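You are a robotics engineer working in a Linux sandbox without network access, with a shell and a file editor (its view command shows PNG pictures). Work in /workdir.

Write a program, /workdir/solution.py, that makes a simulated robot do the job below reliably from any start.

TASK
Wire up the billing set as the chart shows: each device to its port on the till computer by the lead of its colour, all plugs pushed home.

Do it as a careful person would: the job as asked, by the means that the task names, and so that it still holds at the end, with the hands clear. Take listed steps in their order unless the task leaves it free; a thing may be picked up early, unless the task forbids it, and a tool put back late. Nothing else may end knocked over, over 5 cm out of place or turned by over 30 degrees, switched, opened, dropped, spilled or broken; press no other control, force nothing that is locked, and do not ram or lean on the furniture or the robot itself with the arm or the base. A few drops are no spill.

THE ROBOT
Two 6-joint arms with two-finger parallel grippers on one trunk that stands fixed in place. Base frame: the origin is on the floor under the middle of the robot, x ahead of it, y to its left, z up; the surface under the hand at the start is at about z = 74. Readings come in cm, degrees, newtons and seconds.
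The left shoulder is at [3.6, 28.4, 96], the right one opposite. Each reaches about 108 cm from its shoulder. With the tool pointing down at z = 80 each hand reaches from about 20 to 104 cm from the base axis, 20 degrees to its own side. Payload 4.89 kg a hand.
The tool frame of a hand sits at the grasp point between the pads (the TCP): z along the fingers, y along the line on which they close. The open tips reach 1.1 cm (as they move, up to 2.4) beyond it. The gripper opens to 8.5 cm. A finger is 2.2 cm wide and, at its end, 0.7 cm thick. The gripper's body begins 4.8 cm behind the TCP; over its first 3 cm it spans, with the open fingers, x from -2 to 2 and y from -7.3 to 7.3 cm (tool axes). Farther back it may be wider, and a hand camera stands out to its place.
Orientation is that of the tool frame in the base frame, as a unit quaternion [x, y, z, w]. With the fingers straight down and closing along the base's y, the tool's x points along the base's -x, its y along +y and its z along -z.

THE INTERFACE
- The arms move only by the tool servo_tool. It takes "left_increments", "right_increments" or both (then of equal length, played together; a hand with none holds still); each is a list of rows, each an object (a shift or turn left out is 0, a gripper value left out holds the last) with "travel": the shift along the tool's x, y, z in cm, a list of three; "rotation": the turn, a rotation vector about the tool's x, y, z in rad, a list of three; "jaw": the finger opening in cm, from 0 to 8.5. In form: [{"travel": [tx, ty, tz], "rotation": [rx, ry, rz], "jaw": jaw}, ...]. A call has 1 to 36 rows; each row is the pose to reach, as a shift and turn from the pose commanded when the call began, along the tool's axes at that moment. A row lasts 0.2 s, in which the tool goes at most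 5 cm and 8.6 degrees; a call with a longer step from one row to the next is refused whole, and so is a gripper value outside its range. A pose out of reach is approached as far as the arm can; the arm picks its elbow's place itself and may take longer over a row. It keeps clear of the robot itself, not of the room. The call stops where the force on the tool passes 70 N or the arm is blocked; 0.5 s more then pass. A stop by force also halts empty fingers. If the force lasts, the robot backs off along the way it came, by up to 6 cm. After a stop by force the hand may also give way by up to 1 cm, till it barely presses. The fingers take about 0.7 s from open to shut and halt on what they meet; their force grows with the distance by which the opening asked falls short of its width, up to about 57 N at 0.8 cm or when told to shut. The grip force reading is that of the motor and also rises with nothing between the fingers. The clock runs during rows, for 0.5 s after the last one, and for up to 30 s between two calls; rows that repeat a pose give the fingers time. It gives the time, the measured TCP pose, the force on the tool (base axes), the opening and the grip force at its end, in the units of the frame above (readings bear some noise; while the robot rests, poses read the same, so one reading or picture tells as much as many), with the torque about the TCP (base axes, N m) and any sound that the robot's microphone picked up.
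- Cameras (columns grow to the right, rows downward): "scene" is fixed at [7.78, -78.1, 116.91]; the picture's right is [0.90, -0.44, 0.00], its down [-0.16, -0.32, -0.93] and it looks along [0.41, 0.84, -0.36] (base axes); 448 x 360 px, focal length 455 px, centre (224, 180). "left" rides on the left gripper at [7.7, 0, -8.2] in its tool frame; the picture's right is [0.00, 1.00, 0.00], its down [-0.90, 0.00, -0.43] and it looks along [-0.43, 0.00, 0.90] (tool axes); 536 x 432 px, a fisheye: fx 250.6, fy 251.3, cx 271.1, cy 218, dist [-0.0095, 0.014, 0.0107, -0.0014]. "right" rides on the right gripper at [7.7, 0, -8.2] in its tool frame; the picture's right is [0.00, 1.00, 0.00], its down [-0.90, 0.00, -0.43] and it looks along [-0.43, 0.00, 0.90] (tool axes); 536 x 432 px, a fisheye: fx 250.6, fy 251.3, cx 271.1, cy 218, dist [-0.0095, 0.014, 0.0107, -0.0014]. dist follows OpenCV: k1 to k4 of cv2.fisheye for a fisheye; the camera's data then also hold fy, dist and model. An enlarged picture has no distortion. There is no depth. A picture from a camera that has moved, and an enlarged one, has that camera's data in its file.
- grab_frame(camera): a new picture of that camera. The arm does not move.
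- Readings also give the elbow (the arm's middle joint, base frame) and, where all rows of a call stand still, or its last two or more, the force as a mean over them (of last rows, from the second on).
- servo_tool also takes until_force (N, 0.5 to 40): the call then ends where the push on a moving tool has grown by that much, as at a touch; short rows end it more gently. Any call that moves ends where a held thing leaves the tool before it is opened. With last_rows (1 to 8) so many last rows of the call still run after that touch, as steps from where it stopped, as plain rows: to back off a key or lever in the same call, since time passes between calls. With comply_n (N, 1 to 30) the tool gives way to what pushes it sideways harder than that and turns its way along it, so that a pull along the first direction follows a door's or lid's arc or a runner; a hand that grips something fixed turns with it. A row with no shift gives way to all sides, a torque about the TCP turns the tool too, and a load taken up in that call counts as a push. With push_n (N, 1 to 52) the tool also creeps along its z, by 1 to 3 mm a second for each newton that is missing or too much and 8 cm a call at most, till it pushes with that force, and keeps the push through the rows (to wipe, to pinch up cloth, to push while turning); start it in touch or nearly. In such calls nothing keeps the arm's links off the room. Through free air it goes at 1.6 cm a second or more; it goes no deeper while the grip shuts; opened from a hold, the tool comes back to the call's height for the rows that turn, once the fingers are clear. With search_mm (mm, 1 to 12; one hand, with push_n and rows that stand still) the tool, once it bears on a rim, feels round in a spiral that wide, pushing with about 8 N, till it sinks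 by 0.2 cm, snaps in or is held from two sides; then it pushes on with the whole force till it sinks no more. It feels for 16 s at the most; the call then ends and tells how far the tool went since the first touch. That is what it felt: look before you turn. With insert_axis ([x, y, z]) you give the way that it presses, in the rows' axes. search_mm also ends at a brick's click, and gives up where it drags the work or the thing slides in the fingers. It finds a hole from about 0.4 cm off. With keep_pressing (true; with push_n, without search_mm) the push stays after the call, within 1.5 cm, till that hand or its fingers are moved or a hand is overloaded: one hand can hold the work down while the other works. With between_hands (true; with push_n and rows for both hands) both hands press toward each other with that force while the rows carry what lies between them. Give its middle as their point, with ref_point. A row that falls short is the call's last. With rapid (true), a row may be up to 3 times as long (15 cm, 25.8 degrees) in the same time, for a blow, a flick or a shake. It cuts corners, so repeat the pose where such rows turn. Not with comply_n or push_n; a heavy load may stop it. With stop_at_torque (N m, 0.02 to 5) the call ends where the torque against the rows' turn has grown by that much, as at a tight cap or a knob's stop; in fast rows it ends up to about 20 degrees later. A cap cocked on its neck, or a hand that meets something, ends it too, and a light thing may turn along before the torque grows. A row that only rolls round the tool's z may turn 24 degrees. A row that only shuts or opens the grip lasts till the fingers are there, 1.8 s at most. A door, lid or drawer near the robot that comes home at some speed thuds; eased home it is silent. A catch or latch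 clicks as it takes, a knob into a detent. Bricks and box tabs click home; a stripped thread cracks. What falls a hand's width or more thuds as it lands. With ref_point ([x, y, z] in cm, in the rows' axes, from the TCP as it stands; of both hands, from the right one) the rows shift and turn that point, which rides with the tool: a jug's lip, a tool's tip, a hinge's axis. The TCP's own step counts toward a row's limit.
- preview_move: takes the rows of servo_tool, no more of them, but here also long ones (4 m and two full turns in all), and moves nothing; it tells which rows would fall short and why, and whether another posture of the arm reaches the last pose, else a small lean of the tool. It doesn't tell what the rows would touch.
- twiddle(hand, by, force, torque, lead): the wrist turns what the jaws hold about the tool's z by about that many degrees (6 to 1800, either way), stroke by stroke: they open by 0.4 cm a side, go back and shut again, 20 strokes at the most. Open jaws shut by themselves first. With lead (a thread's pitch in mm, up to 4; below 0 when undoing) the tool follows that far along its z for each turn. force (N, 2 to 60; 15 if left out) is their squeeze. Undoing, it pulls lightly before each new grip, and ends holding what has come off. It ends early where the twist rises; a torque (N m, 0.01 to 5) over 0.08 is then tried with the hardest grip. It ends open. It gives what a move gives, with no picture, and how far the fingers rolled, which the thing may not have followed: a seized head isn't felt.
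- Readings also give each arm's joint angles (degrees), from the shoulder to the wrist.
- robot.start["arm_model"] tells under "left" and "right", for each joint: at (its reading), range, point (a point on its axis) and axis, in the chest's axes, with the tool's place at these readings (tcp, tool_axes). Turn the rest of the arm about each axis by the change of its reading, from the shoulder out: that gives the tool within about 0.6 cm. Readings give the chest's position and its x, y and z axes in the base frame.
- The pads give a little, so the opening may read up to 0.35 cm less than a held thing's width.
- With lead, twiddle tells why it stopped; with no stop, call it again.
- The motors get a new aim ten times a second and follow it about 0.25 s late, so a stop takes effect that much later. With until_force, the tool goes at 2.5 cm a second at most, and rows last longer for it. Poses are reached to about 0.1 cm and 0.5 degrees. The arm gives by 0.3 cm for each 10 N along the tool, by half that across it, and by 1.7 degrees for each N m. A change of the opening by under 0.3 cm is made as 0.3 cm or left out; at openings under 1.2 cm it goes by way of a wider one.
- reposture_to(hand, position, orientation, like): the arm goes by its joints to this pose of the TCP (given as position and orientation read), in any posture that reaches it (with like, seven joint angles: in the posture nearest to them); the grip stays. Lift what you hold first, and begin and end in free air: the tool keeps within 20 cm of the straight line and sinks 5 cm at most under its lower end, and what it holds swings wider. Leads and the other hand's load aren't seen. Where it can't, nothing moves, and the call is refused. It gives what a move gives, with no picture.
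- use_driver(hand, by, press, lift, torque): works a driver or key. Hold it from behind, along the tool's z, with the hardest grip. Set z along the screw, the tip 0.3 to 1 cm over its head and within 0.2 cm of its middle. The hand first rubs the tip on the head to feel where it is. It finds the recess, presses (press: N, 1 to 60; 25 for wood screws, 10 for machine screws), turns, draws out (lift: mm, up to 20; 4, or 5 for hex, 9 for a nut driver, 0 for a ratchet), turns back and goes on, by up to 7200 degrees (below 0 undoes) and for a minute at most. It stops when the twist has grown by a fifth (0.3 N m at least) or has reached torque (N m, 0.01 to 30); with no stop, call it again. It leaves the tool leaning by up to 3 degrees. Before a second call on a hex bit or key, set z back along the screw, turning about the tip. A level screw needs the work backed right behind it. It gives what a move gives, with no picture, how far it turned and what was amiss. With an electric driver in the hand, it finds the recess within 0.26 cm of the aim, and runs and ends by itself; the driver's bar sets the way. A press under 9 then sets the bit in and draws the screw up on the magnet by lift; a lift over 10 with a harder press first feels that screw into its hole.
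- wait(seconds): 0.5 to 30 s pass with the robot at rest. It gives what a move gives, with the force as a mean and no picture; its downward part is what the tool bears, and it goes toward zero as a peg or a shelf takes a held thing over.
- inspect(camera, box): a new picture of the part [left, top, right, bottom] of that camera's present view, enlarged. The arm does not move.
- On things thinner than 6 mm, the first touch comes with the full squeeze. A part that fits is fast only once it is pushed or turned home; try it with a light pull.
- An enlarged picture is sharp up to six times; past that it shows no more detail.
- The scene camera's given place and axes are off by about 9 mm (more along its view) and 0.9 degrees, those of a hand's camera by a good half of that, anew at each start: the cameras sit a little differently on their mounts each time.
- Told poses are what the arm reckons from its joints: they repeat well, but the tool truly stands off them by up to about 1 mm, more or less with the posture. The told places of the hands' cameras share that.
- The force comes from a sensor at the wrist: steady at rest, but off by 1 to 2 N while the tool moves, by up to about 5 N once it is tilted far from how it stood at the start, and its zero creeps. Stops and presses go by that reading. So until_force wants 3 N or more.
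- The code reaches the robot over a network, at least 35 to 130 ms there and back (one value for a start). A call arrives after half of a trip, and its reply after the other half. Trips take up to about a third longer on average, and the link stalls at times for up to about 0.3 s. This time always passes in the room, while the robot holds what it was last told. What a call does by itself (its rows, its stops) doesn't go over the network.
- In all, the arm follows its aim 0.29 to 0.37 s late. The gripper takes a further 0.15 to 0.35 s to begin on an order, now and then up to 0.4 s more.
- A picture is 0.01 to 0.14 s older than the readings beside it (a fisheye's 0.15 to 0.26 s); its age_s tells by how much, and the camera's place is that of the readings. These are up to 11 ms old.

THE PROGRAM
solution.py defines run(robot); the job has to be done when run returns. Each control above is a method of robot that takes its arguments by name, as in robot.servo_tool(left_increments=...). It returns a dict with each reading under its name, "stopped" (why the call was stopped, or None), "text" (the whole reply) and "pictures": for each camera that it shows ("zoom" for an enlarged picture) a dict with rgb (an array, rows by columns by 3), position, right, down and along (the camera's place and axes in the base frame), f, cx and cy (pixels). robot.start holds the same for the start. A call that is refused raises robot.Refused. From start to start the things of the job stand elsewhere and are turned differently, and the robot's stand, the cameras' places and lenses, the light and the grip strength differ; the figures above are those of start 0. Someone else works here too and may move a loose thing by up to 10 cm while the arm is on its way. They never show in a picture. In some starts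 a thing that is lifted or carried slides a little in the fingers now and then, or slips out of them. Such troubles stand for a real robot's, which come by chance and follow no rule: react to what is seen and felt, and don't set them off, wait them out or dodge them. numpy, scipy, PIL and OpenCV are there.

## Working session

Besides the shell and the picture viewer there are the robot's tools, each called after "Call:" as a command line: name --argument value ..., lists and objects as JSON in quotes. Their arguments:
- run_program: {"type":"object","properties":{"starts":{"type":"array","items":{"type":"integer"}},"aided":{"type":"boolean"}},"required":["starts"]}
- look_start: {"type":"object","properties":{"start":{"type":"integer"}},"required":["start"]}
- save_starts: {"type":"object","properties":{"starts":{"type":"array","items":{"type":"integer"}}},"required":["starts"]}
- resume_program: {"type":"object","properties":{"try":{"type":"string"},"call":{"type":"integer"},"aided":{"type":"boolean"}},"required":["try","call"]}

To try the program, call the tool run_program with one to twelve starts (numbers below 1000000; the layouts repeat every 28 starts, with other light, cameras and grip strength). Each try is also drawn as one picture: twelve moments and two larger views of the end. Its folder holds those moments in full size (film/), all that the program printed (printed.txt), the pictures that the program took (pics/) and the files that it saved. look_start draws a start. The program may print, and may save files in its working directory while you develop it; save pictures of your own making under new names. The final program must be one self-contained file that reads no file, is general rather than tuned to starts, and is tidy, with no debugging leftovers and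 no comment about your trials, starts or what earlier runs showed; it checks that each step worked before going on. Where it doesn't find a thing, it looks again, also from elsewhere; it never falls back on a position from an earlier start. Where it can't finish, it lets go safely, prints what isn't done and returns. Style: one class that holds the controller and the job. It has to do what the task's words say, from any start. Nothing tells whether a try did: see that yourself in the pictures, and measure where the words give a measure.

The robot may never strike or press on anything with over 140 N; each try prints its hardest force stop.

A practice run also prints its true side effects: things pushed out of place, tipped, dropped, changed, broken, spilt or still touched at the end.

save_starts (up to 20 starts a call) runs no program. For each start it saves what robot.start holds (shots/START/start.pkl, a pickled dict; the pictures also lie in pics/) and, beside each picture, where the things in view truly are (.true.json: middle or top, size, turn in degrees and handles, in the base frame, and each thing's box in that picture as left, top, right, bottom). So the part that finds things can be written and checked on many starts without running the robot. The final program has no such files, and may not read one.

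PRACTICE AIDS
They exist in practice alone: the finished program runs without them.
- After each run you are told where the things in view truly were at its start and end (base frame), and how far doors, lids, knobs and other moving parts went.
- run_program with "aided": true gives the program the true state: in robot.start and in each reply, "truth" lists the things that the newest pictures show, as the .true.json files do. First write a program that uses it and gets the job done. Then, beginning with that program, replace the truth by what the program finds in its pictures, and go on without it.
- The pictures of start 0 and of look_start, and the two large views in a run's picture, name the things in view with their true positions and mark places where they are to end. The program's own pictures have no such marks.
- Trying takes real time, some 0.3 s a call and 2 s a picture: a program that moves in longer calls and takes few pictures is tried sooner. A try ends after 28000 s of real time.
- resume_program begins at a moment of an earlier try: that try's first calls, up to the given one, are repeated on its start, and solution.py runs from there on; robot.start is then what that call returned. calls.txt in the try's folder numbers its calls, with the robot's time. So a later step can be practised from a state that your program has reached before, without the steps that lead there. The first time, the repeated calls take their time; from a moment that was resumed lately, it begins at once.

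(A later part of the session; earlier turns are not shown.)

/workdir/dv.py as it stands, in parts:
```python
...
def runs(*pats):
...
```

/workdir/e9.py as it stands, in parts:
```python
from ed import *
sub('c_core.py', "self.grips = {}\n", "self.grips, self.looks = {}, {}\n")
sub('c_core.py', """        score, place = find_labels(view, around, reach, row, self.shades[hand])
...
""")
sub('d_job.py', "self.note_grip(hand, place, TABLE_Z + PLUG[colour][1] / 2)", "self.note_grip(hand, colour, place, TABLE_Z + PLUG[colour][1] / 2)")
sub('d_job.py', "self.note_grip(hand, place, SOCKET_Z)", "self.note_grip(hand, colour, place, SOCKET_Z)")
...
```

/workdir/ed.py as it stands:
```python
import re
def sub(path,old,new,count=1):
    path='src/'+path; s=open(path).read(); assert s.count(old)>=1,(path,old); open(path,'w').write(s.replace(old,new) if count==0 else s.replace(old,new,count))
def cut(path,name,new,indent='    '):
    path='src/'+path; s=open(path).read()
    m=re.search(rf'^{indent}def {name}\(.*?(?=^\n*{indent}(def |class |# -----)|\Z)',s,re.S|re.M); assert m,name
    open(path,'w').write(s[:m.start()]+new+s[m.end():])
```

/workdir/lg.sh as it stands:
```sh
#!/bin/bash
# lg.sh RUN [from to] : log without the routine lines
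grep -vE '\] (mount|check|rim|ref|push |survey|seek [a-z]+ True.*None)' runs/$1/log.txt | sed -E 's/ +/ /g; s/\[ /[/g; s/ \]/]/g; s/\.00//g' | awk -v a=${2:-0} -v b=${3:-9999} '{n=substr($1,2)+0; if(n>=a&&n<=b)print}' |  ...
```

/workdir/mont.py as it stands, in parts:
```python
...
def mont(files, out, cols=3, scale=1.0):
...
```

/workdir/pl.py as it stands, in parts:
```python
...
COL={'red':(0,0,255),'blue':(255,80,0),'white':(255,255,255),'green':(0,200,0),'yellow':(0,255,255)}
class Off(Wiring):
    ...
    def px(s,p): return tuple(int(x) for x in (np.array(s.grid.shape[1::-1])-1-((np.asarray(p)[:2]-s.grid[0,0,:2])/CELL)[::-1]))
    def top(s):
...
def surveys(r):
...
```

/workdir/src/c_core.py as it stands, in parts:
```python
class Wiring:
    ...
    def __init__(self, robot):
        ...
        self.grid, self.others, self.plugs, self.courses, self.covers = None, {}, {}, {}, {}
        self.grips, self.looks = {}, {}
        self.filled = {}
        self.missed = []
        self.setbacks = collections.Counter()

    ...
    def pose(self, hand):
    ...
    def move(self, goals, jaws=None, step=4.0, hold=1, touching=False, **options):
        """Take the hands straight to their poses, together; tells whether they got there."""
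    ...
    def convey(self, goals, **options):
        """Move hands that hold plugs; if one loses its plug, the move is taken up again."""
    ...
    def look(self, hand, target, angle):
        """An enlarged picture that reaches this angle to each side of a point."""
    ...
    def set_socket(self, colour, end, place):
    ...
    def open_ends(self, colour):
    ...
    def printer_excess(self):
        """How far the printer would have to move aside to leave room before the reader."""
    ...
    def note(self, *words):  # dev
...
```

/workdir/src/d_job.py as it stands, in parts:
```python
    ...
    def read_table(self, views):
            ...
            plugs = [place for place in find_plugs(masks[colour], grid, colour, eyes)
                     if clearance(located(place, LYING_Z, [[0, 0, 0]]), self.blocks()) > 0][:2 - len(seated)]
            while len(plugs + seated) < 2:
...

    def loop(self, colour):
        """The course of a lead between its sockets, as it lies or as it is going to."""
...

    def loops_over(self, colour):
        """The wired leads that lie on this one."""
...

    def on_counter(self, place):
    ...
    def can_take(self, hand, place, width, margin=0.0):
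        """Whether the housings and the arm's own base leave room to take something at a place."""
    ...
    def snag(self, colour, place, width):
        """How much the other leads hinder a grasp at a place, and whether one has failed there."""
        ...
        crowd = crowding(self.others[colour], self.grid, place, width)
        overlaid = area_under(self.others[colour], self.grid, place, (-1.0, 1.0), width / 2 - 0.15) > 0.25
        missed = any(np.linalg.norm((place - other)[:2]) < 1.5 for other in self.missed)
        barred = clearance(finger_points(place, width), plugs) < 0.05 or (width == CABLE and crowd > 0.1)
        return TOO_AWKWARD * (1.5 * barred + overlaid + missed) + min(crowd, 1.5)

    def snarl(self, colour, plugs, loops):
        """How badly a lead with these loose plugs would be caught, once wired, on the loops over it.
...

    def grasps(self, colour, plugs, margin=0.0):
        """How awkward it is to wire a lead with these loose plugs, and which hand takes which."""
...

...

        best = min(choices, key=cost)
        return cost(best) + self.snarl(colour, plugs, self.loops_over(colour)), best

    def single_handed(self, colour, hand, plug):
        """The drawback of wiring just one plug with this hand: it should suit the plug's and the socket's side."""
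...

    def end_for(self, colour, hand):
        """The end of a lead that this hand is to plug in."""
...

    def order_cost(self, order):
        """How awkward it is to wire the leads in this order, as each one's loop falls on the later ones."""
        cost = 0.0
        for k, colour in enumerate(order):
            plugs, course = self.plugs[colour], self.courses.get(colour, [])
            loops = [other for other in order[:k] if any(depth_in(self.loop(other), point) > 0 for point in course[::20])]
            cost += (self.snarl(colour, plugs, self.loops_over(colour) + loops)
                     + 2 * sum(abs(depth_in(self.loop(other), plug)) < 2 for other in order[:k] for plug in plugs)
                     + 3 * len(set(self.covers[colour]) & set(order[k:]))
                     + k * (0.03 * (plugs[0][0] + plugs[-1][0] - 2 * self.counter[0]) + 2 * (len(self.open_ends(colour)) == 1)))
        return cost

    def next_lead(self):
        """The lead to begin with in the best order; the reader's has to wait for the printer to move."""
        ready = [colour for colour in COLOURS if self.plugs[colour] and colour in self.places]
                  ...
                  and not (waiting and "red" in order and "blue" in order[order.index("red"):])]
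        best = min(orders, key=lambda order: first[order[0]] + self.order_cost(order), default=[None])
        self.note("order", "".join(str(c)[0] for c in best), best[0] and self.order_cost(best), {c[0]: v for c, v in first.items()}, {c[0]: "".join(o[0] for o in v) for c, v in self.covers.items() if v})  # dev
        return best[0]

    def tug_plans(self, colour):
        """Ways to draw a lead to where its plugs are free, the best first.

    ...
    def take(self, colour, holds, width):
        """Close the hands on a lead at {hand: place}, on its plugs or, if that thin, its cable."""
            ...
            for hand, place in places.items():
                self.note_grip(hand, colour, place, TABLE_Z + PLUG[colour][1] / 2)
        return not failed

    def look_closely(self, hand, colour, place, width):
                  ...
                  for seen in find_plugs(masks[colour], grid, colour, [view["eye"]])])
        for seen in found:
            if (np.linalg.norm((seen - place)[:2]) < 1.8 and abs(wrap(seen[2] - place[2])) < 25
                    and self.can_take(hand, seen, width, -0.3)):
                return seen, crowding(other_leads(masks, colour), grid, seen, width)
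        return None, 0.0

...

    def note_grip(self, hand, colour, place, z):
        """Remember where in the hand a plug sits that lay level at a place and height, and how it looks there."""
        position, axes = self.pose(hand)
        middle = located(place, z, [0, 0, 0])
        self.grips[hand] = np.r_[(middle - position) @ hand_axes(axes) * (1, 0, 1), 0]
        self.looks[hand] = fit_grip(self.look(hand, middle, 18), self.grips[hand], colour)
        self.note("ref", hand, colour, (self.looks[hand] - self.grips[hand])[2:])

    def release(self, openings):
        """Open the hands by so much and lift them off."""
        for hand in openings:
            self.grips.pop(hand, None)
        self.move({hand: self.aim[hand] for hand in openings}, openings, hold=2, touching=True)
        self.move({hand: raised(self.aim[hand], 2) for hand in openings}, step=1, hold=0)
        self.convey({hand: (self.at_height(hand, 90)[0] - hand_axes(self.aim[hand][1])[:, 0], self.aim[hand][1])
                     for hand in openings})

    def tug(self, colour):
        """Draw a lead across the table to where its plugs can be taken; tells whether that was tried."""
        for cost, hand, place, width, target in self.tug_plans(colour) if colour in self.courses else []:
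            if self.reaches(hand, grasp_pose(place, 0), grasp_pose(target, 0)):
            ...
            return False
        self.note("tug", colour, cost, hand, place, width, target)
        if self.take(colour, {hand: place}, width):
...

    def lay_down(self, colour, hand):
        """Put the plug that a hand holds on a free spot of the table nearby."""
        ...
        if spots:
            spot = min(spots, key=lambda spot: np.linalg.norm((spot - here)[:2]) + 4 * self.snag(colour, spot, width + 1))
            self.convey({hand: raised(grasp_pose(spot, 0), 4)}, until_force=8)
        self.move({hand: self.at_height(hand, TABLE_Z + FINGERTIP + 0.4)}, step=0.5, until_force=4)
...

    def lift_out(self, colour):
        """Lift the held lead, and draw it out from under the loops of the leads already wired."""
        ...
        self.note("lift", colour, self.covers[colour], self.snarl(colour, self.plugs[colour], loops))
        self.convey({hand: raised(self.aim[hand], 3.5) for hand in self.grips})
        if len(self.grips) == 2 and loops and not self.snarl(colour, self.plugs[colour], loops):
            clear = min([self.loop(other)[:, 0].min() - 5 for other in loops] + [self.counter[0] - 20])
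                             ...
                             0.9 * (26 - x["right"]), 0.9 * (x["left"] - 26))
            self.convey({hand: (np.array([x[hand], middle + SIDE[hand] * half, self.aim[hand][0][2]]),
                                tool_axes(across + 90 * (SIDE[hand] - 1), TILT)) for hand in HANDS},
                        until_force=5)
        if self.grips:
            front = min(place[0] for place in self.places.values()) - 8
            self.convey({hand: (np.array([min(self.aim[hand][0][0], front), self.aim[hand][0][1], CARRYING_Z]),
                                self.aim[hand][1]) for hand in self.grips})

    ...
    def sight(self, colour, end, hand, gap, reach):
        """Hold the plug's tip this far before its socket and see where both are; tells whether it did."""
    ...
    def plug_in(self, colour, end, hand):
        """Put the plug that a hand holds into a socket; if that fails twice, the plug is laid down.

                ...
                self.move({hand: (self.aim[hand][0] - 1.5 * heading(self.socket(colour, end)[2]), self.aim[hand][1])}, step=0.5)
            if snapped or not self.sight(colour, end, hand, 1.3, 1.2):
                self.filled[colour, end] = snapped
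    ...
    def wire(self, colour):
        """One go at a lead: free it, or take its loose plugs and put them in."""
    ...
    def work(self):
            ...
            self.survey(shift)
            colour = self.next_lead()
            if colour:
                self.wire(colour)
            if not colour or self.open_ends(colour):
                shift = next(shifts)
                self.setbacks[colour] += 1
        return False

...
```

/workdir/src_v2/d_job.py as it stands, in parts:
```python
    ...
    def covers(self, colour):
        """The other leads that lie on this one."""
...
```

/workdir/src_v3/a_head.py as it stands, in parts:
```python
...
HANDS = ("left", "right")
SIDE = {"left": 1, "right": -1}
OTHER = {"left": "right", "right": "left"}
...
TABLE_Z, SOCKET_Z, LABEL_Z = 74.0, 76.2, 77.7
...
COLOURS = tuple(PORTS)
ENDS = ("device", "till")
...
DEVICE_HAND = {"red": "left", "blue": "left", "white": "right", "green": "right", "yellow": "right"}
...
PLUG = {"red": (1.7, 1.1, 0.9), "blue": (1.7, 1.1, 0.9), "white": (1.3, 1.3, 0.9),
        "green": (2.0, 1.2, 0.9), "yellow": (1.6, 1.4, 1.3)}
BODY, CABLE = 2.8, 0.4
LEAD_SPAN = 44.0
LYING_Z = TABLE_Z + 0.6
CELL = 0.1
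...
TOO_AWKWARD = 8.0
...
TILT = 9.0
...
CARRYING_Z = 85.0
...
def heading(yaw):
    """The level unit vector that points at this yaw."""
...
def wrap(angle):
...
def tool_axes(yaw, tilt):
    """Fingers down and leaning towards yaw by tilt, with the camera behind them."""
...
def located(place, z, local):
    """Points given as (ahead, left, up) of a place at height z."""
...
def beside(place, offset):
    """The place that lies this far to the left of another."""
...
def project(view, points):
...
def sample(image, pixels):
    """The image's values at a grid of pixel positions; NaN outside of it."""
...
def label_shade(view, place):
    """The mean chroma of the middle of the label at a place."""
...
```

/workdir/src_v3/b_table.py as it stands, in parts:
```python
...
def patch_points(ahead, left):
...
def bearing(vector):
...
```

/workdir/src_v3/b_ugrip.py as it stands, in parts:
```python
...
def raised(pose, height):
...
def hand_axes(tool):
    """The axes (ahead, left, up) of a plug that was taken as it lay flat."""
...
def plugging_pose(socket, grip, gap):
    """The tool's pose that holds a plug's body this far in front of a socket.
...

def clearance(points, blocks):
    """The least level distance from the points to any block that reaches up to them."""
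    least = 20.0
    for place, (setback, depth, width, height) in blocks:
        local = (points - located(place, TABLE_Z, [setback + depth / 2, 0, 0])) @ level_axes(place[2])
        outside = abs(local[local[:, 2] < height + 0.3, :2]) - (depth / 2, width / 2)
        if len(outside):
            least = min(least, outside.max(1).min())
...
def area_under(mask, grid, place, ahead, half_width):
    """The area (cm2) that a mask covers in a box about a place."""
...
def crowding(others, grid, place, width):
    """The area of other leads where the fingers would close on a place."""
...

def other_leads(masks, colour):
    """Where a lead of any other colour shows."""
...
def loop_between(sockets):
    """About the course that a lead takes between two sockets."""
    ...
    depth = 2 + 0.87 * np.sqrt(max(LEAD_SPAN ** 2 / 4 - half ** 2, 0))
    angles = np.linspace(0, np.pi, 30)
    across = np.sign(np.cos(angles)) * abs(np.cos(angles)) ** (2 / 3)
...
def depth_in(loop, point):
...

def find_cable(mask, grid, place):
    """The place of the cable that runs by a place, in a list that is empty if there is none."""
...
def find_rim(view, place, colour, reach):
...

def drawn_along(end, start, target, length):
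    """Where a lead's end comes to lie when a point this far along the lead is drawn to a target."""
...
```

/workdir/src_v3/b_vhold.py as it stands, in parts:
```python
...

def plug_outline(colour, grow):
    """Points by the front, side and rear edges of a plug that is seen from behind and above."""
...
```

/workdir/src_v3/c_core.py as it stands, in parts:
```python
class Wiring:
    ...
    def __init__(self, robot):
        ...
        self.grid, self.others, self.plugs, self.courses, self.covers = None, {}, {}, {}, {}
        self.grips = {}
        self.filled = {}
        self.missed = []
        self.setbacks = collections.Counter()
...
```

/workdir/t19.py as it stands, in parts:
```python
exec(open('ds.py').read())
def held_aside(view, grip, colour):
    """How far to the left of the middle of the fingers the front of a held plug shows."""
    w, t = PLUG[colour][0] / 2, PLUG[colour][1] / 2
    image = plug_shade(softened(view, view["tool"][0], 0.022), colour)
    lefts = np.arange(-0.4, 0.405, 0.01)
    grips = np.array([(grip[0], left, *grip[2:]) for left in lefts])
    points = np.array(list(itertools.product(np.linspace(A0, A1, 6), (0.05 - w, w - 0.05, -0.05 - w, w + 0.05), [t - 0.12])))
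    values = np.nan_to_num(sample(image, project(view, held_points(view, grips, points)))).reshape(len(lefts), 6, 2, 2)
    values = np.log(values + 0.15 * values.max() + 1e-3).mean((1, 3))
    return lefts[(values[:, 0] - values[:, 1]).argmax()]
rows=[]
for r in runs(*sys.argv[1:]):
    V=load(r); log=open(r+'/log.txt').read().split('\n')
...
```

```bash
cd /workdir && cat > e10.py <<'E'
from ed import *
# --- helpers
sub('b_ugrip.py','''def other_leads(''','''def overlaid(others, grid, place, width):
    """Whether another lead lies on a plug."""
    return area_under(others, grid, place, (-1.2, 1.2), width / 2 - 0.1) > 0.2


def other_leads(''')
sub('b_ugrip.py','np.linspace(0, np.pi, 30)','np.linspace(0, np.pi, 60)')
sub('b_ugrip.py','''def find_cable(''','''def distance_to(course, points):
    """The least level distance from any of the points to a course."""
    return np.linalg.norm(course[:, None, :2] - points[:, :2], axis=-1).min()


def find_cable(''')
sub('b_vhold.py','''def plug_outline(''','''def held_aside(view, grip, colour):
    """How far to the left of the middle between the fingers a held plug shows."""
    w, t = PLUG[colour][0] / 2, PLUG[colour][1] / 2
    image = plug_shade(softened(view, view["tool"][0], 0.022), colour)
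    grips = np.array([(grip[0], left, *grip[2:]) for left in np.linspace(-0.4, 0.4, 81)])
    points = patch_points(np.linspace(-1, 1, 6), (0.05 - w, w - 0.05, -0.05 - w, w + 0.05)) + (0, 0, t - 0.12)
    values = np.nan_to_num(sample(image, project(view, held_points(view, grips, points))))
    inside, outside = np.log(values + 0.15 * values.max() + 1e-3).reshape(-1, 6, 2, 2).mean((1, 3)).T
    return grips[(inside - outside).argmax(), 1]


def plug_outline(''')
sub('c_core.py',"self.grips, self.looks = {}, {}\n","self.grips = {}\n        self.misreadings = {hand: [np.zeros(4)] for hand in HANDS}\n")
sub('c_core.py',"self.setbacks = collections.Counter()","self.setbacks, self.tugs = collections.Counter(), collections.Counter()")
cut('d_job.py', 'note_grip', '''    def note_grip(self, hand, colour, place, z):
        """Remember where in the hand a plug sits that lay level, and how far off the camera reads that."""
        position, axes = self.pose(hand)
        middle = located(place, z, [0, 0, 0])
        self.grips[hand] = grip = np.r_[(middle - position) @ hand_axes(axes) * (1, 0, 1), 0]
        self.misreadings[hand].append(fit_grip(self.look(hand, middle, 18), grip, colour) - grip)
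        self.note("ref", hand, colour, self.misreadings[hand][-1][2:])

    def follow_grip(self, hand, view, colour, tolerance):
        """Note how a view shows the plug in a hand, if its tip has slid by more than this."""
        expected = self.grips[hand] * (1, 0, 1, 1) + np.median(self.misreadings[hand], axis=0)
        seen = fit_grip(view, expected, colour)
        _, _, rise, pitch = seen - expected
        slid = abs(rise + (BODY / 2 + PLUG[colour][2]) * np.radians(pitch)) > tolerance or abs(pitch) > 40 * tolerance
        if slid:
            self.grips[hand] = self.grips[hand] + seen - expected
        self.grips[hand][1] = 0.7 * held_aside(view, seen, colour)
        self.note("SLID" if slid else "grip", hand, colour, (seen - expected)[2:], self.grips[hand][1])  # dev
''')
cut('d_job.py', 'sight', '''    def sight(self, colour, end, hand, gap, reach, tolerance=0.33):
        """Hold the plug's tip this far before its socket and see where both are; tells whether it did."""
        socket, gap = self.socket(colour, end), gap + PLUG[colour][2]
        if hand in self.grips:
            self.move({hand: plugging_pose(socket, self.grips[hand], gap)}, step=0.5, hold=2, until_force=12)
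        if hand not in self.grips or self.reading["stopped"]:
            return False
        view = self.look(hand, located(socket, SOCKET_Z, [-gap / 2 - 1.4, 0, 0]), 18)
        score, place = find_rim(view, socket, colour, reach)
        shade = label_shade(view, place)
        label = min(COLOURS, key=lambda other: np.linalg.norm(shade - self.shades[hand][other]))
        self.note("RIM" if score < 0.6 or label != colour else "rim", colour, end, score, label, (place - socket)[:2])  # dev
        if score < 0.3 or label != colour:
            return False
        self.set_socket(colour, end, place)
        self.follow_grip(hand, view, colour, tolerance)
        return True
''')
sub('d_job.py',"not self.sight(colour, end, hand, 1.3, 1.2)","not self.sight(colour, end, hand, 1.3, 1.2, 0.12)")
sub('d_job.py','''        for seen in found:
            if (np.linalg.norm((seen - place)[:2]) < 1.8 and abs(wrap(seen[2] - place[2])) < 25
                    and self.can_take(hand, seen, width, -0.3)):
                return seen, crowding(other_leads(masks, colour), grid, seen, width)''','''        others = other_leads(masks, colour)
        for seen in found:
            if (np.linalg.norm((seen - place)[:2]) < 1.8 and abs(wrap(seen[2] - place[2])) < 25
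                    and self.can_take(hand, seen, width, -0.3) and not overlaid(others, grid, seen, width)):
                return seen, crowding(others, grid, seen, width)''')
# --- planner
cut('d_job.py','loops_over','''    def wired(self):
        return [colour for colour in COLOURS if not self.open_ends(colour)]

    def loops_over(self, colour, earlier=()):
        """The wired leads that lie on this one, and those of the earlier leads that are going to."""
        points = self.courses[colour][::20] if colour in self.courses else self.plugs[colour]
        return ([other for other in self.covers[colour] if other in self.wired()]
                + [other for other in earlier if max(depth_in(self.loop(other), point) for point in points) > 0])

    def near_loop(self, place, earlier=()):
        """Whether the fingers might catch the loop of a wired or an earlier lead at a place."""
        axis = located(place, 0, patch_points((-0.3, 0.6, 1.5), [0]))
        return any(distance_to(self.loop(other), axis) < (2.9 if other in earlier else 1.4)
                   for other in [*self.wired(), *earlier])
''')
sub('d_job.py','''        overlaid = area_under(self.others[colour], self.grid, place, (-1.0, 1.0), width / 2 - 0.15) > 0.25
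''','''        buried = overlaid(self.others[colour], self.grid, place, width - 0.2)
''')
sub('d_job.py',"1.5 * barred + overlaid + missed","1.5 * barred + buried + missed")
sub('d_job.py','''    def grasps(self, colour, plugs, margin=0.0):''','''    def exposure(self, colour, plugs, earlier=()):
        """How badly the loops of the wired and the earlier leads hinder a lead with these loose plugs."""
        return (self.snarl(colour, plugs, self.loops_over(colour, earlier))
                + TOO_AWKWARD * sum(self.near_loop(plug, earlier) for plug in plugs))

    def grasps(self, colour, plugs, earlier=(), margin=0.0):''')
sub('d_job.py',"return cost(best) + self.snarl(colour, plugs, self.loops_over(colour)), best","return cost(best) + self.exposure(colour, plugs, earlier), best")
cut('d_job.py','order_cost','''    def order_cost(self, order):
        """How awkward it is to wire the leads in this order, as each one's loop falls on the later ones."""
        cost = 0.0
        for k, colour in enumerate(order):
            plugs = self.plugs[colour]
            exposure = self.exposure(colour, plugs, order[:k])
            cost += (min(exposure, 2.5 + exposure / 8) + 3 * len(set(self.covers[colour]) & set(order[k:]))
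                     + k * (0.03 * (plugs[0][0] + plugs[-1][0] - 2 * self.counter[0]) + 2 * (len(self.open_ends(colour)) == 1)))
        return cost
''')
s=open('src/d_job.py').read()
s=s.replace('''    def next_lead(self):
        """The lead to begin with in the best order; the reader's has to wait for the printer to move."""''','''    def best_order(self):
        """The best order for the loose leads; the reader's has to wait for the printer to move."""''')
s=s.replace("self.order_cost(order), default=[None])","self.order_cost(order), default=())").replace("best[0] and self.order_cost(best)","self.order_cost(best)").replace("        return best[0]\n","        return best\n")
open('src/d_job.py','w').write(s)
cut('d_job.py','tug_plans','''    def tug_holds(self, colour):
        """Where a hand could take a lead: the effort, the hand, the place, its width and how far along it is."""
        course = self.courses[colour]
        arc = arc_lengths(course)
        holds = [(plug, PLUG[colour][0], length) for plug, length in zip(self.plugs[colour], (0, arc[-1]))]
        for k in np.searchsorted(arc, np.arange(6, arc[-1] - 7, 2.5)):
            yaw = bearing(course[k - 6] - course[k + 6])
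            holds += [(np.array([*course[k, :2], wrap(yaw + turn)]), CABLE, arc[k]) for turn in (0, 180)]
        for (place, width, length), hand in itertools.product(holds, HANDS):
            effort = (self.snag(colour, place, width) + 2 * (width == CABLE) + abs(place[2]) / 60
                      + max(-SIDE[hand] * place[1], 0) / 5)
            if effort < TOO_AWKWARD and self.can_take(hand, place, width) and not self.near_loop(place):
                yield effort, hand, place, width, length

    def tug_cost(self, colour, earlier, place, target, length):
        """How awkward a lead is left by drawing the point this far along it from a place to a target."""
        course, plugs = self.courses[colour], self.plugs[colour]
        whole, path = arc_lengths(course)[-1], np.linspace(place, target, 20)[3:]
        ends = [drawn_along(end, place, target, part)
                for end, part in zip([*plugs, course[-1]], (length, whole - length))]
        slack = max(whole - np.linalg.norm((ends[0] - ends[1])[:2]), 0)
        taut = len(plugs) == 1 and (ends.pop() != course[-1]).any()
        if (taut or not all(map(self.on_counter, ends))
                or any(distance_to(self.loop(other), path) < 1.8 for other in self.wired())):
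            return np.inf
        crossed = sum(distance_to(self.courses[other], path) < 0.8 for other in earlier if other in self.courses)
        return (self.grasps(colour, ends, earlier, 1.2)[0] + 3 * crossed + slack * len(plugs) ** 2 / 10
                + sum(self.snag(colour, end, PLUG[colour][0] + 1) for end in ends) / 3)

    def tug_plans(self, colour, earlier):
        """Ways to draw a lead to where its plugs are free, also of the earlier leads' loops, the best first.

        Each is its cost, the hand, the place and width of what that takes, and the place to draw it to.
        """
        plans, limit = [], self.grasps(colour, self.plugs[colour], earlier)[0] + 3 + self.setbacks[colour]
        for effort, hand, place, width, length in sorted(self.tug_holds(colour), key=lambda hold: hold[0]):
            least = min([plan[0] + 2 for plan in plans] + [limit])
            for distance, way in itertools.product((4, 7, 10, 14, 19, 25), range(0, 360, 20)):
                target, cost = place + distance * heading(way), effort + distance / 5
                if width != CABLE:
                    target[2] = bearing(target - self.courses[colour][0 if length else -1])
                if cost < least and self.on_counter(target) and self.can_take(hand, target, width, 0.5):
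                    cost += self.tug_cost(colour, earlier, place, target, length)
                    if cost < least:
                        least = cost
                        plans.append((cost, hand, place, width, target))
        return sorted(plans, key=lambda plan: plan[0])
''')
sub('b_ugrip.py','''def drawn_along(''','''def arc_lengths(course):
    """How far along a lead each point of its course lies."""
    arc = np.r_[0, np.cumsum(np.linalg.norm(np.diff(course, axis=0), axis=1))]
    return arc * min(1, (LEAD_SPAN + 1) / max(arc[-1], 1))


def drawn_along(''')
sub('d_job.py','''    def tug(self, colour):''','''    def tug(self, colour, earlier=()):''')
sub('d_job.py',"in self.tug_plans(colour) if","in self.tug_plans(colour, earlier) if")
sub('d_job.py','''self.note("tug", colour, cost,''','''self.note("tug", colour, earlier, cost,''')
sub('d_job.py','''    def lay_down(''','''    def make_way(self, order):
        """Tug a lead that the first one's loop would catch, or cover where it can't be taken; tells whether one was."""
        for k, colour in enumerate(order[1:], 1):
            plugs = self.plugs[colour]
            caught = self.exposure(colour, plugs, order[:1]) - self.exposure(colour, plugs) > TOO_AWKWARD - 2
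            stuck = order[0] in self.loops_over(colour, order[:1]) and not self.takeable(colour)
            if (caught or stuck) and self.tugs[colour] < 4 and self.tug(colour, order[:k]):
                self.tugs[colour] += 1
                return True
        return False

    def lay_down(''')
sub('d_job.py','''    def single_handed(''','''    def takeable(self, colour):
        holds = self.grasps(colour, self.plugs[colour])[1]
        return all(self.can_take(hand, plug, PLUG[colour][0]) for hand, plug in holds.items())

    def single_handed(''')
sub('d_job.py',"+ 4 * self.snag(colour, spot, width + 1))","+ 4 * self.snag(colour, spot, width + 1)\n                       + 30 * self.near_loop(spot))")
cut('d_job.py','wire','''    def wire(self, order):
        """One go at the first of these leads: free it or the others, or take its loose plugs and put them in."""
        colour = order[0]
        awkward, holds = self.grasps(colour, self.plugs[colour])
        tugged = awkward >= TOO_AWKWARD and self.tug(colour)
        if not tugged and self.make_way(order):
            return
        if not tugged and self.takeable(colour) and self.take(colour, holds, PLUG[colour][0]):
            self.lift_out(colour)
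            for hand in (DEVICE_HAND[colour], OTHER[DEVICE_HAND[colour]]):
                if hand in self.grips:
                    self.plug_in(colour, self.end_for(colour, hand), hand)
        if self.open_ends(colour):
            self.setbacks[colour] += 0.5 if tugged else 1
''')
sub('d_job.py','''            colour = self.next_lead()
            if colour:
                self.wire(colour)
            if not colour or self.open_ends(colour):
                shift = next(shifts)
                self.setbacks[colour] += 1
''','''            order = self.best_order()
            if order:
                self.wire(order)
            if not order or self.open_ends(order[0]):
                shift = next(shifts)
''')
sub('d_job.py','''        self.convey({hand: raised(self.aim[hand], 3.5) for hand in self.grips})
''','''        poses = {hand: raised(self.aim[hand], 3.5) for hand in self.grips}
        self.convey(poses)
''')
sub('d_job.py','''            self.convey({hand: (np.array([x[hand], middle + SIDE[hand] * half, self.aim[hand][0][2]]),
                                tool_axes(across + 90 * (SIDE[hand] - 1), TILT)) for hand in HANDS},
                        until_force=5)
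''','''            drawn = {hand: (np.array([x[hand], middle + SIDE[hand] * half, poses[hand][0][2]]),
                            tool_axes(across + 90 * (SIDE[hand] - 1), TILT)) for hand in HANDS}
            if self.convey(drawn, until_force=5):
                poses = drawn
''')
sub('d_job.py','''            self.convey({hand: (np.array([min(self.aim[hand][0][0], front), self.aim[hand][0][1], CARRYING_Z]),
                                self.aim[hand][1]) for hand in self.grips})''','''            self.convey({hand: (np.array([min(position[0], front), position[1], CARRYING_Z]), axes)
                         for hand, (position, axes) in poses.items() if hand in self.grips})''')
E
python3 e10.py && sed -i 's/|ref|/|ref|grip|/' lg.sh && ./mk.sh && python3 -c "import solution" && cat pl.py
```

```text
exec(open('dv.py').read())
exec(''.join(open(f).read() for f in sorted(glob.glob('/workdir/src/[cd]_*.py'))))
exec(open('src/z_dev.py').read().split('def fmt')[1].split('class Dev')[0].join(['def fmt','']))
COL={'red':(0,0,255),'blue':(255,80,0),'white':(255,255,255),'green':(0,200,0),'yellow':(0,255,255)}
class Off(Wiring):
    def __init__(s,a,b):
        s.places,s.counter=dict(a['places']),a['counter']; f=a['filled']; s.filled=dict(f) if isinstance(f,dict) else dict.fromkeys(f,True)
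        s.missed=list(a.get('missed',[])); s.setbacks=collections.Counter(a['setbacks'] if 'missed' in a else {}); s.out=[]; s.V=(a,b); s.read_table([a,b])
    def note(s,*w): s.out.append(' '.join(map(fmt,w)))
    def px(s,p): return tuple(int(x) for x in (np.array(s.grid.shape[1::-1])-1-((np.asarray(p)[:2]-s.grid[0,0,:2])/CELL)[::-1]))
    def top(s):
        G=s.grid; im=np.where((G[...,1]>np.mean([v['eye'][1] for v in s.V]))[...,None],*[sample(v['rgb'],project(v,G)) for v in s.V])
        im=up((255*(np.nan_to_num(im)/255)**.8).astype(np.uint8)[...,::-1]); cv2.putText(im,f"{s.V[0]['run'].split('_')[-1]} n{s.V[0]['n']}",(5,380),0,.7,(0,0,255),2)
        for c,P in s.plugs.items():
            for p in P: cv2.arrowedLine(im,s.px(p),s.px(p+3*heading(p[2])),(0,0,0),1,tipLength=.3)
        return im
    def decide(s,im):
        c=s.next_lead()
        if not c: return
        aw,h=s.grasps(c,s.plugs[c]); s.note('->',c,aw,list(h))
        if aw>=TOO_AWKWARD and c in s.courses:
            t=time.time(); P=s.tug_plans(c); s.note('tug',len(P),P[0] if P else None,time.time()-t)
            if P: cv2.arrowedLine(im,s.px(P[0][2]),s.px(P[0][4]),(255,0,255),3,tipLength=.15)
        else:
            for p in h.values(): cv2.circle(im,s.px(p),22,(255,0,255),2)
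def surveys(r):
    V=load(r,'survey'); return list(zip(V[::2],V[1::2]))
if __name__=='__main__':
    # pl.py PATTERN k1,k2|all [cols scale]
    ims=[]
    for r in runs(*sys.argv[1].split(',')):
        S=surveys(r)
        for k in (range(len(S)) if sys.argv[2]=='all' else [int(x) for x in sys.argv[2].split(',')]):
            if k>=len(S): continue
            o=Off(*S[k]); im=o.top(); o.decide(im); ims.append(im)
            if '-l' in sys.argv:
                for c in COLOURS: cv2.polylines(im,[np.array([o.px(p) for p in loop_between([o.socket(c,e) for e in ENDS])])],False,COL[c],1)
            if '-q' not in sys.argv: print(r.split('_')[-1],k,'; '.join(o.out))
    mont(ims,'view/a.png',int(sys.argv[3]) if len(sys.argv)>3 else 3,float(sys.argv[4]) if len(sys.argv)>4 else .6)
```

```bash
cd /workdir && python3 - <<'E'
s=open('pl.py').read()
a=s.index("    def decide"); b=s.index("def surveys")
s=s[:a]+'''    def tug(s,colour,earlier=()):
        t=time.time(); P=s.tug_plans(colour,earlier) if colour in s.courses else []; s.T=max(s.T,time.time()-t)
        if not P: s.seq.append(f'(no{colour[0]})'); return False
        cost,hand,place,width,target=P[0]; s.seq.append(f"T{colour[0]}{'~'*(width==CABLE)}{cost:.0f}")
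        cv2.arrowedLine(s.im,s.px(place),s.px(target),(255,0,255),2,tipLength=.15); cv2.putText(s.im,str(len(s.seq)),s.px(target),0,.6,COL[colour],2)
        course=s.courses[colour]; arc=arc_lengths(course); k=np.linalg.norm(course[:,:2]-place[:2],axis=1).argmin()
        L=arc[k] if width==CABLE else (0 if k<len(arc)/2 else arc[-1])
        ends=[drawn_along(e,place,target,p) for e,p in zip(s.plugs[colour],(L,arc[-1]-L))]
        new=np.array([[*drawn_along(np.r_[p[:2],0],place,target,abs(a-L))[:2],LYING_Z] for p,a in zip(course,arc)])
        if ends[0][1]<ends[-1][1]: ends=ends[::-1]; new=new[::-1]
        s.plugs[colour],s.courses[colour]=ends,new; s.redraw(); return True
    def redraw(s):
        M={}
        for c in COLOURS:
            m=np.zeros(s.grid.shape[:2],np.float32); q=lambda P:((P[:,:2]-s.grid[0,0,:2])/CELL)[:,::-1].astype(np.int32)
            if c in s.courses: cv2.polylines(m,[q(s.courses[c])],False,1,4)
            for p in s.plugs[c]: cv2.fillPoly(m,[q(located(p,0,[[-1.4,-.85,0],[1.4,-.85,0],[1.4,.85,0],[-1.4,.85,0]]))],1)
            M[c]=m
        s.others={c:other_leads(M,c) for c in COLOURS}
    def take(s,c,holds,w):
        aw=s.grasps(c,s.plugs[c])[0]; s.seq.append(c[0].upper()+(f'{aw:.0f}' if aw>.9 else '')+'1'*(len(holds)==1)+'^'*len([o for o in s.covers[c] if s.open_ends(o)])); return True
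    def lift_out(s,c):
        for o in COLOURS:
            if o!=c and s.open_ends(o) and c not in s.covers[o] and s.plugs[o] and c in s.loops_over(o,[c]): s.covers[o].append(c)
            elif c in s.covers[o] and s.plugs[o] and c not in s.loops_over(o,[c])[len(s.loops_over(o)):]: s.covers[o].remove(c)
        l=loop_between([s.socket(c,e) for e in ENDS]); s.courses[c]=np.c_[l,0*l[:,0]]
        for e in ENDS: s.filled[c,e]=True
        s.plugs[c]=[]; s.redraw()
        if c=='blue': s.places[c]=beside(s.places[c],max(s.printer_excess(),0))
    def decide(s,im,rounds):
        s.im,s.seq,s.grips,s.T,s.tugs=im,[],{},0,collections.Counter()
        for _ in range(rounds):
            order=s.best_order()
            if not order: break
            s.wire(order)
'''+s[b:]
s=s.replace("o.decide(im);","o.decide(im,1 if '-1' in sys.argv else 14);").replace("print(r.split('_')[-1],k,'; '.join(o.out))","print(r.split('_')[-1],k,' '.join(o.seq),f'[{o.T:.1f}s]',*(o.out if '-v' in sys.argv else []))")
open('pl.py','w').write(s)
E
time python3 pl.py '016*,017*,018_start2[4-7]' 0 5 .4
```

```text
Traceback (most recent call last):
  File "/workdir/pl.py", line 61, in <module>
    o=Off(*S[k]); im=o.top(); o.decide(im,1 if '-1' in sys.argv else 14); ims.append(im)
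                              ~~~~~~~~^^^^^^^^^^^^^^^^^^^^^^^^^^^^^^^^^^
  File "/workdir/pl.py", line 51, in decide
    s.wire(order)
    ~~~~~~^^^^^^^
  File "<string>", line 694, in wire
  File "<string>", line 527, in make_way
  File "/workdir/pl.py", line 18, in tug
    t=time.time(); P=s.tug_plans(colour,earlier) if colour in s.courses else []; s.T=max(s.T,time.time()-t)
                     ~~~~~~~~~~~^^^^^^^^^^^^^^^^
  File "<string>", line 409, in tug_plans
  File "<string>", line 383, in tug_holds
  File "<string>", line 301, in snag
  File "<string>", line 492, in overlaid
  File "<string>", line 482, in area_under
  File "<string>", line 312, in on_grid
  File "<string>", line 115, in sample
cv2.error: OpenCV(4.12.0) /io/opencv/modules/imgproc/src/imgwarp.cpp:1703: error: (-215:Assertion failed) !_map1.empty() in function 'remap'


real	0m1.488s
user	0m1.566s
sys	0m0.100s
```

```bash
cd /workdir && sed -i 's/place, width - 0.2)/place, width)/' src/d_job.py && time python3 pl.py '016*,017*,018_start2[4-7]' 0 5 .4
```

```text
start0 0 Tb15 G Tb15 Ty3 B W2 Y R [13.3s]
start1 0 Ty4 G Tw5 B W Y Tr3 R [10.4s]
start2 0 Tb16 Tg~22 W B31 G3 Y R [0.8s]
start3 0 Tb10 G W B3 Y Tr4 R [14.1s]
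start4 0 Tb~24 Y1 Tg~10 G W B1 R [10.8s]
start5 0 Tg4 Tb~8 W Ty6 B2 G3 Y3 Tr~12 R [13.8s]
start6 0 Tg3 Tb~21 G W1 B11 Y R [6.0s]
start7 0 Tb3 G W B R1 Ty3 Y [9.9s]
start8 0 Tg~10 Ty4 Tb15 G1^ Y W B R [16.1s]
start9 0 Tb~8 G1 Tw3 B W Y R [9.3s]
start10 0 (nog) (noy) B Tg15 G21 W2 Ty7 Y3 Tr4 R [18.6s]
start11 0 Tw5 Tb15 G1^^ W^ Y B21 R [2.5s]
start12 0 Tg~13 Ty3 B G3 Y W2 Tr4 R [4.4s]
start13 0 Tw~17 Ty2 B Tg~8 Tw5 G3 W2 Y R [13.7s]
start14 0 Tb~19 G Tw3 W B3 Y R [9.3s]
start15 0 Tb~21 G W1 Ty3 Y B21 R [16.0s]
start16 0 Tg6 Tb12 G W Y B Tr3 R [19.4s]
start17 0 Tb~10 Tg~18 Tg8 W B2 G3 R1 Ty3 Y [14.9s]
start18 0 Tb~17 Tb9 Tb13 Y G W B R [14.0s]
start19 0 Tb20 G1 Y W B21 Tr3 R [6.9s]
start20 0 Tb7 G W B Y Tr7 R [20.2s]
start21 0 Tb4 Ty4 G W1 B Y R [14.0s]
start22 0 Tb10 Ty4 G W B R Y [13.1s]
start23 0 Tb21 G Y W B21 R [7.8s]
start24 0 Tg~13 Tb~9 G Tw3 W Tr3 B3 R Ty3 Y [9.4s]
start25 0 Tg4 G Tb2 B Y W2 R [5.6s]
start26 0 Tb21 G W Y B11 R [11.5s]
start27 0 Tg3 Tb9 G W Tr2 Ty3 B1 R Y [22.2s]
real	9m38.488s
user	9m34.220s
sys	0m0.559s
```

```bash
cd /workdir && cat > t21.py <<'E'
exec(open('pl.py').read().split("if __name__")[0])
ims=[];T={}
for r in runs('016*','017*','018_start2[4-7]'):
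    o=Off(*surveys(r)[0]); im=o.top()
    for c in COLOURS: cv2.polylines(im,[np.array([o.px(p) for p in loop_between([o.socket(c,e) for e in ENDS])])],False,COL[c],1)
    ims.append(im); n=int(r.split('start')[1])
    T[n]={c:[(p-o.counter*(1,1,0)) for p in o.plugs[c]] for c in COLOURS}
    print(n,int(o.counter[0]),int(o.counter[1]),' '.join(c[0]+':'+'/'.join(f"{-p[0]:.0f},{p[1]:.0f}"+('' if o.can_take(h,p+o.counter*(1,1,0),PLUG[c][0]) else '!') for h,p in zip(HANDS,T[n][c])) for c in('green','blue','white','yellow','red')),''.join(f"{c[0]}<{''.join(x[0] for x in v)} " for c,v in o.covers.items() if v))
mont([ims[k] for k in (0,2,4,6,8,11)],'view/a.png',2,.8)
E
python3 t21.py
```

```text
0 51 0 g:6,20/12,-23 b:14,24/2,-18 w:14,15/14,-30 y:20,18/19,-26 r:24,17/25,-28 b<g 
1 51 0 g:2,14/8,-30 b:11,23/10,-22 w:16,23/15,-21 y:24,30!/21,-14 r:25,14/22,-30! 
2 56 5 g:8,20/2,-23! b:8,31/3,-13! w:18,14/10,-30 y:19,28/21,-16 r:26,16/23,-28 
3 51 -4 g:8,18/6,-26 b:13,28/3,-14 w:15,18/13,-27 y:20,27/21,-17 r:25,13/24,-31! b<g 
4 56 5 g:7,23!/26,-14! b:19,30/1,-10! w:19,16/17,-29 y:22,26/21,-18 r:26,13/22,-31 r<y b<g w<g g<y 
5 51 -9 g:7,13/7,-31! b:6,25!/3,-19 w:13,26/17,-18 y:19,23/13,-21 r:23,15/25,-29! y<w 
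6 51 0 g:6,20!/9,-23 b:11,26/3,-17 w:10,16/4,-28 y:17,30/21,-15 r:24,15/23,-29 b<g w<g 
7 51 0 g:3,14/6,-30 b:14,28/13,-16 w:9,18/11,-26 y:25,28!/23,-16 r:23,17/20,-27 
8 56 -4 g:3,13!/8,-30 b:11,25/5,-19 w:18,16/16,-28 y:4,23!/12,-19 r:26,16/20,-28 b<y g<b 
9 51 0 g:8,14/7,-30 b:11,23/4,-20! w:16,20/13,-24 y:18,27/21,-17 r:26,16/22,-28 b<g 
10 51 10 g:0,17!/5,-27 b:13,29/6,-14 w:15,18/12,-26 y:17,26/22,-18 r:26,17!/24,-27 
11 61 10 g:7,15/9,-29 b:7,29!/19,-12! w:10,21/14,-21! y:16,26/23,-18 r:23,18/20,-26 r<wy b<g w<bg g<bw 
12 51 0 g:7,20!/4,-24! b:13,29/4,-14 w:16,15/17,-29 y:20,22/12,-21 r:25,13/24,-31! w<y g<b 
13 61 5 g:8,16/11,-28 b:13,26/4,-17 w:4,27!/16,-15 y:20,14/22,-30 r:27,21/26,-24 w<bg g<b 
14 51 0 g:4,13/11,-30 b:9,31!/1,-11! w:14,19/4,-24 y:15,30/22,-13 r:25,17/25,-27 b<g 
15 61 -4 g:7,19/11,-25 b:4,30!/5,-14 w:16,14/18,-30 y:13,27/19,-17 r:26,17/26,-27 
16 51 0 g:4,13/4,-31! b:8,25/10,-19 w:17,13/13,-31 y:20,23/21,-21 r:24,17/26,-27! 
17 56 10 g:7,15/12,-29 b:4,24!/4,-21! w:15,23/10,-21 y:24,28!/22,-16 r:22,20/25,-25 g<w y<r 
18 55 -4 g:6,15/4,-29 b:5,24!/2,-20! w:15,16/13,-28 y:21,28/18,-16 r:22,15/21,-29 
19 51 -9 g:8,17/9,-27 b:7,26!/3,-18 w:15,16/14,-29 y:15,26/20,-18 r:24,22/27,-22! 
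20 51 0 g:4,16/6,-28 b:10,27/10,-18 w:17,18/14,-26 y:22,28/21,-15 r:28,18!/25,-25 
21 61 5 g:7,20/11,-25 b:13,27/12,-18 w:18,18/19,-26 y:20,30/20,-14 r:25,25/27,-19 
22 61 -4 g:9,15/10,-29 b:12,27/5,-17 w:18,19/14,-26 y:22,29/18,-15 r:26,14/23,-30 b<g 
23 51 0 g:4,16/8,-28 b:7,30!/4,-14 w:13,16/13,-28 y:14,26/19,-18 r:23,18/19,-26 b<g 
24 55 10 g:5,22!/2,-22! b:11,29/5,-15 w:16,20/15,-25 y:24,26!/19,-18 r:19,17/24,-27 y<r 
25 51 0 g:6,16/8,-28! b:12,19/13,-25 w:16,17/16,-28 y:23,23/19,-21 r:24,15/20,-29 
26 54 0 g:8,20/11,-24 b:9,26/12,-18 w:14,18/17,-26 y:15,27/21,-17 r:22,15/25,-29 
27 56 5 g:5,23!/6,-21 b:9,27/13,-17 w:16,14/15,-30 y:20,16/21,-28 r:17,24/25,-19 y<r 
```

View /workdir/view/a.png

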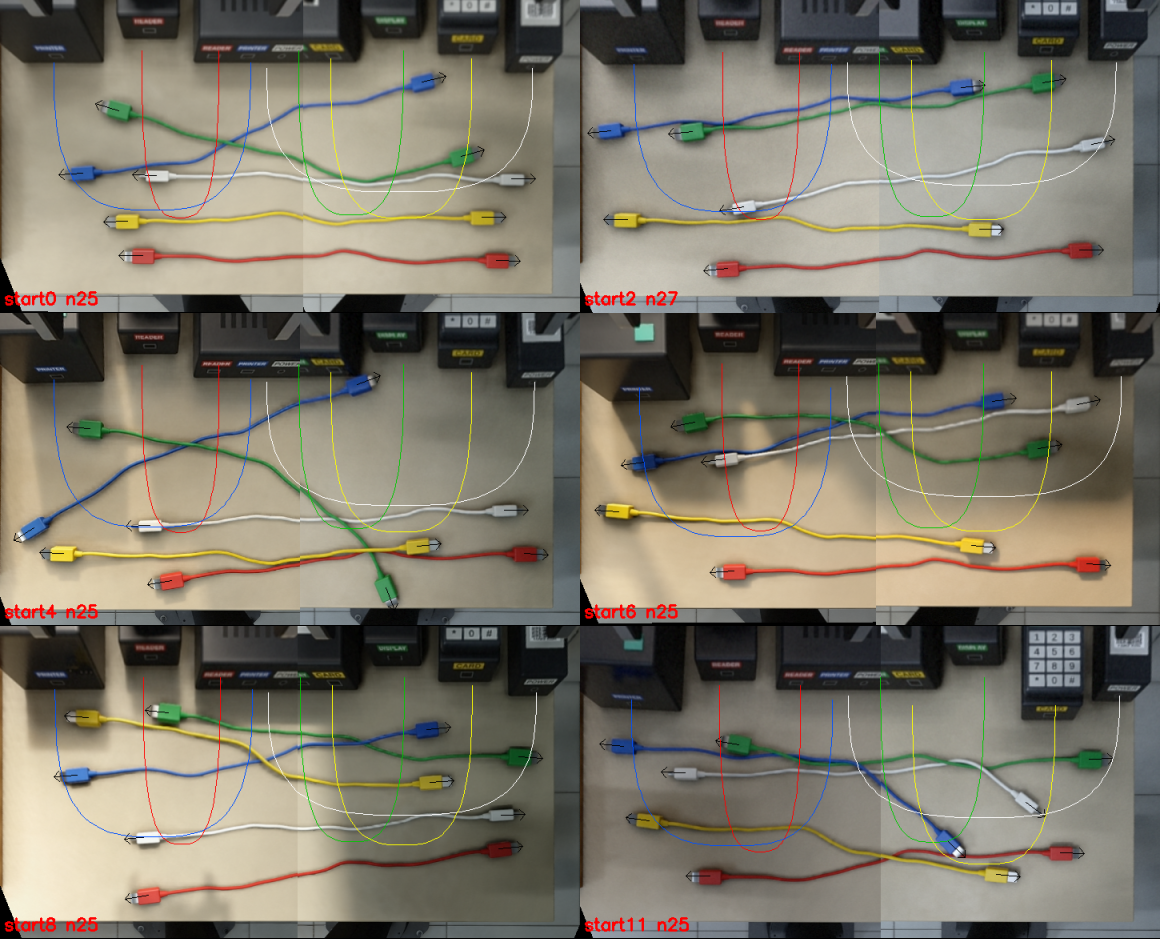

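```bash
cd /workdir && cat > e11.py <<'E'
from ed import *
cut('b_ugrip.py','clearance','''def clearance(points, blocks):
    """The least level distance from the points to any block that reaches up to them."""
    x, y, yaw, setback, depth, width, height = np.array([(*place, *block) for place, block in blocks]).reshape(-1, 7).T
    local = (points[:, :1] - x + 1j * (points[:, 1:2] - y)) * np.exp(-1j * np.radians(yaw))
    outside = np.maximum(abs(local.real - setback - depth / 2) - depth / 2, abs(local.imag) - width / 2)
    return outside[points[:, 2:] < TABLE_Z + height + 0.3].min(initial=20)
''',indent='')
sub('d_job.py',"(2.9 if other in earlier else 1.4)","(2.4 if other in earlier else 1.6)")
sub('d_job.py',"+ TOO_AWKWARD * sum(self.near_loop(plug, earlier) for plug in plugs))","+ 3.5 * sum(self.near_loop(plug, earlier) for plug in plugs))")
sub('d_job.py',"""            exposure = self.exposure(colour, plugs, order[:k])
            cost += (min(exposure, 2.5 + exposure / 8) + 3""","""            cost += (self.exposure(colour, plugs, order[:k]) + 3""")
sub('d_job.py',"self.exposure(colour, plugs) > TOO_AWKWARD - 2","self.exposure(colour, plugs) > 2.5")
E
python3 e11.py; time python3 pl.py '016*,017*,018_start2[4-7]' 0 5 .4
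```

```text
start0 0 Tb2 G Ty3 B Y W2 R [2.4s]
start1 0 G Tw2 B W Ty4 Y Tr3 R [1.8s]
start2 0 Tb16 Tg~22 W B31 G3 Y R [0.4s]
start3 0 (nog) B^ G3 W2 Y Tr4 R [2.8s]
start4 0 Tg7 Tb~12 (nob) G^ W B3 Y1 R [4.7s]
start5 0 Tg4 Tb~8 Ty6 (noy) W B2 G3 Y3 Tr~12 R [7.1s]
start6 0 Tg3 (nob) G (nob) B13 W2 Y R [2.0s]
start7 0 (nog) B G3 W2 R1 Ty3 Y [2.6s]
start8 0 Tg~15 Ty~10 (noy) W B2^ G3 Y3 R [5.3s]
start9 0 Tb6 Tb4 G1 Tw3 B W Y R [4.0s]
start10 0 (nog) (noy) B Tg15 G21 W2 Y5 Tr4 R [6.8s]
start11 0 Tb14 Tw4 G1^^ Ty4 B21 W Y R [2.3s]
start12 0 Tg~13 Tg5 Tg5 (nog) Ty3 (nog) B G3 Y W2 Tr4 R [3.5s]
start13 0 Tw~6 Tg10 W^^ Tg5 Tg5 Tg5 Ty2 Ty3 B2 G3 Y R [11.0s]
start14 0 Tb~16 (nob) G Tw3 Tb13 W B41 Y R [5.2s]
start15 0 Tb16 Tb9 Tg4 G Y1 B W2 R [6.5s]
start16 0 Tg5 Tw4 B G W2 Y Tr3 R [4.3s]
start17 0 Tb~11 Tg~14 Tg8 W Tg5 Tg4 B2 G R1 Ty3 Y [8.1s]
start18 0 Tb~17 (nob) G Tw~6 W B3 Y R [3.3s]
start19 0 Tb17 Tb~9 Tg~11 Tg5 (noy) B G W3 Ty~10 Y3 Tr3 R [6.7s]
start20 0 W B2 G3 Y Tr7 R [1.5s]
start21 0 W B2 Ty3 G3 Y R [1.6s]
start22 0 Tb6 (nob) Ty4 (nob) G1 Tb~8 W B3 R Y [7.6s]
start23 0 Tb21 G W1 Y B21 R [5.0s]
start24 0 Tw3 Tg~13 W Tb~8 G2 Tr3 B3 R2 Ty3 Y [3.1s]
start25 0 Tg4 G Tb2 B Y W2 R [2.8s]
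start26 0 Tg5 Tg5 Tg5 Tg5 Ty2 B G3 Y W2 R [3.0s]
start27 0 Tg5 Tg5 Tg5 Tg5 Tw4 Tr2 Ty4 B G3 W R Y [6.3s]
real	5m55.800s
user	5m55.122s
sys	0m0.456s
```

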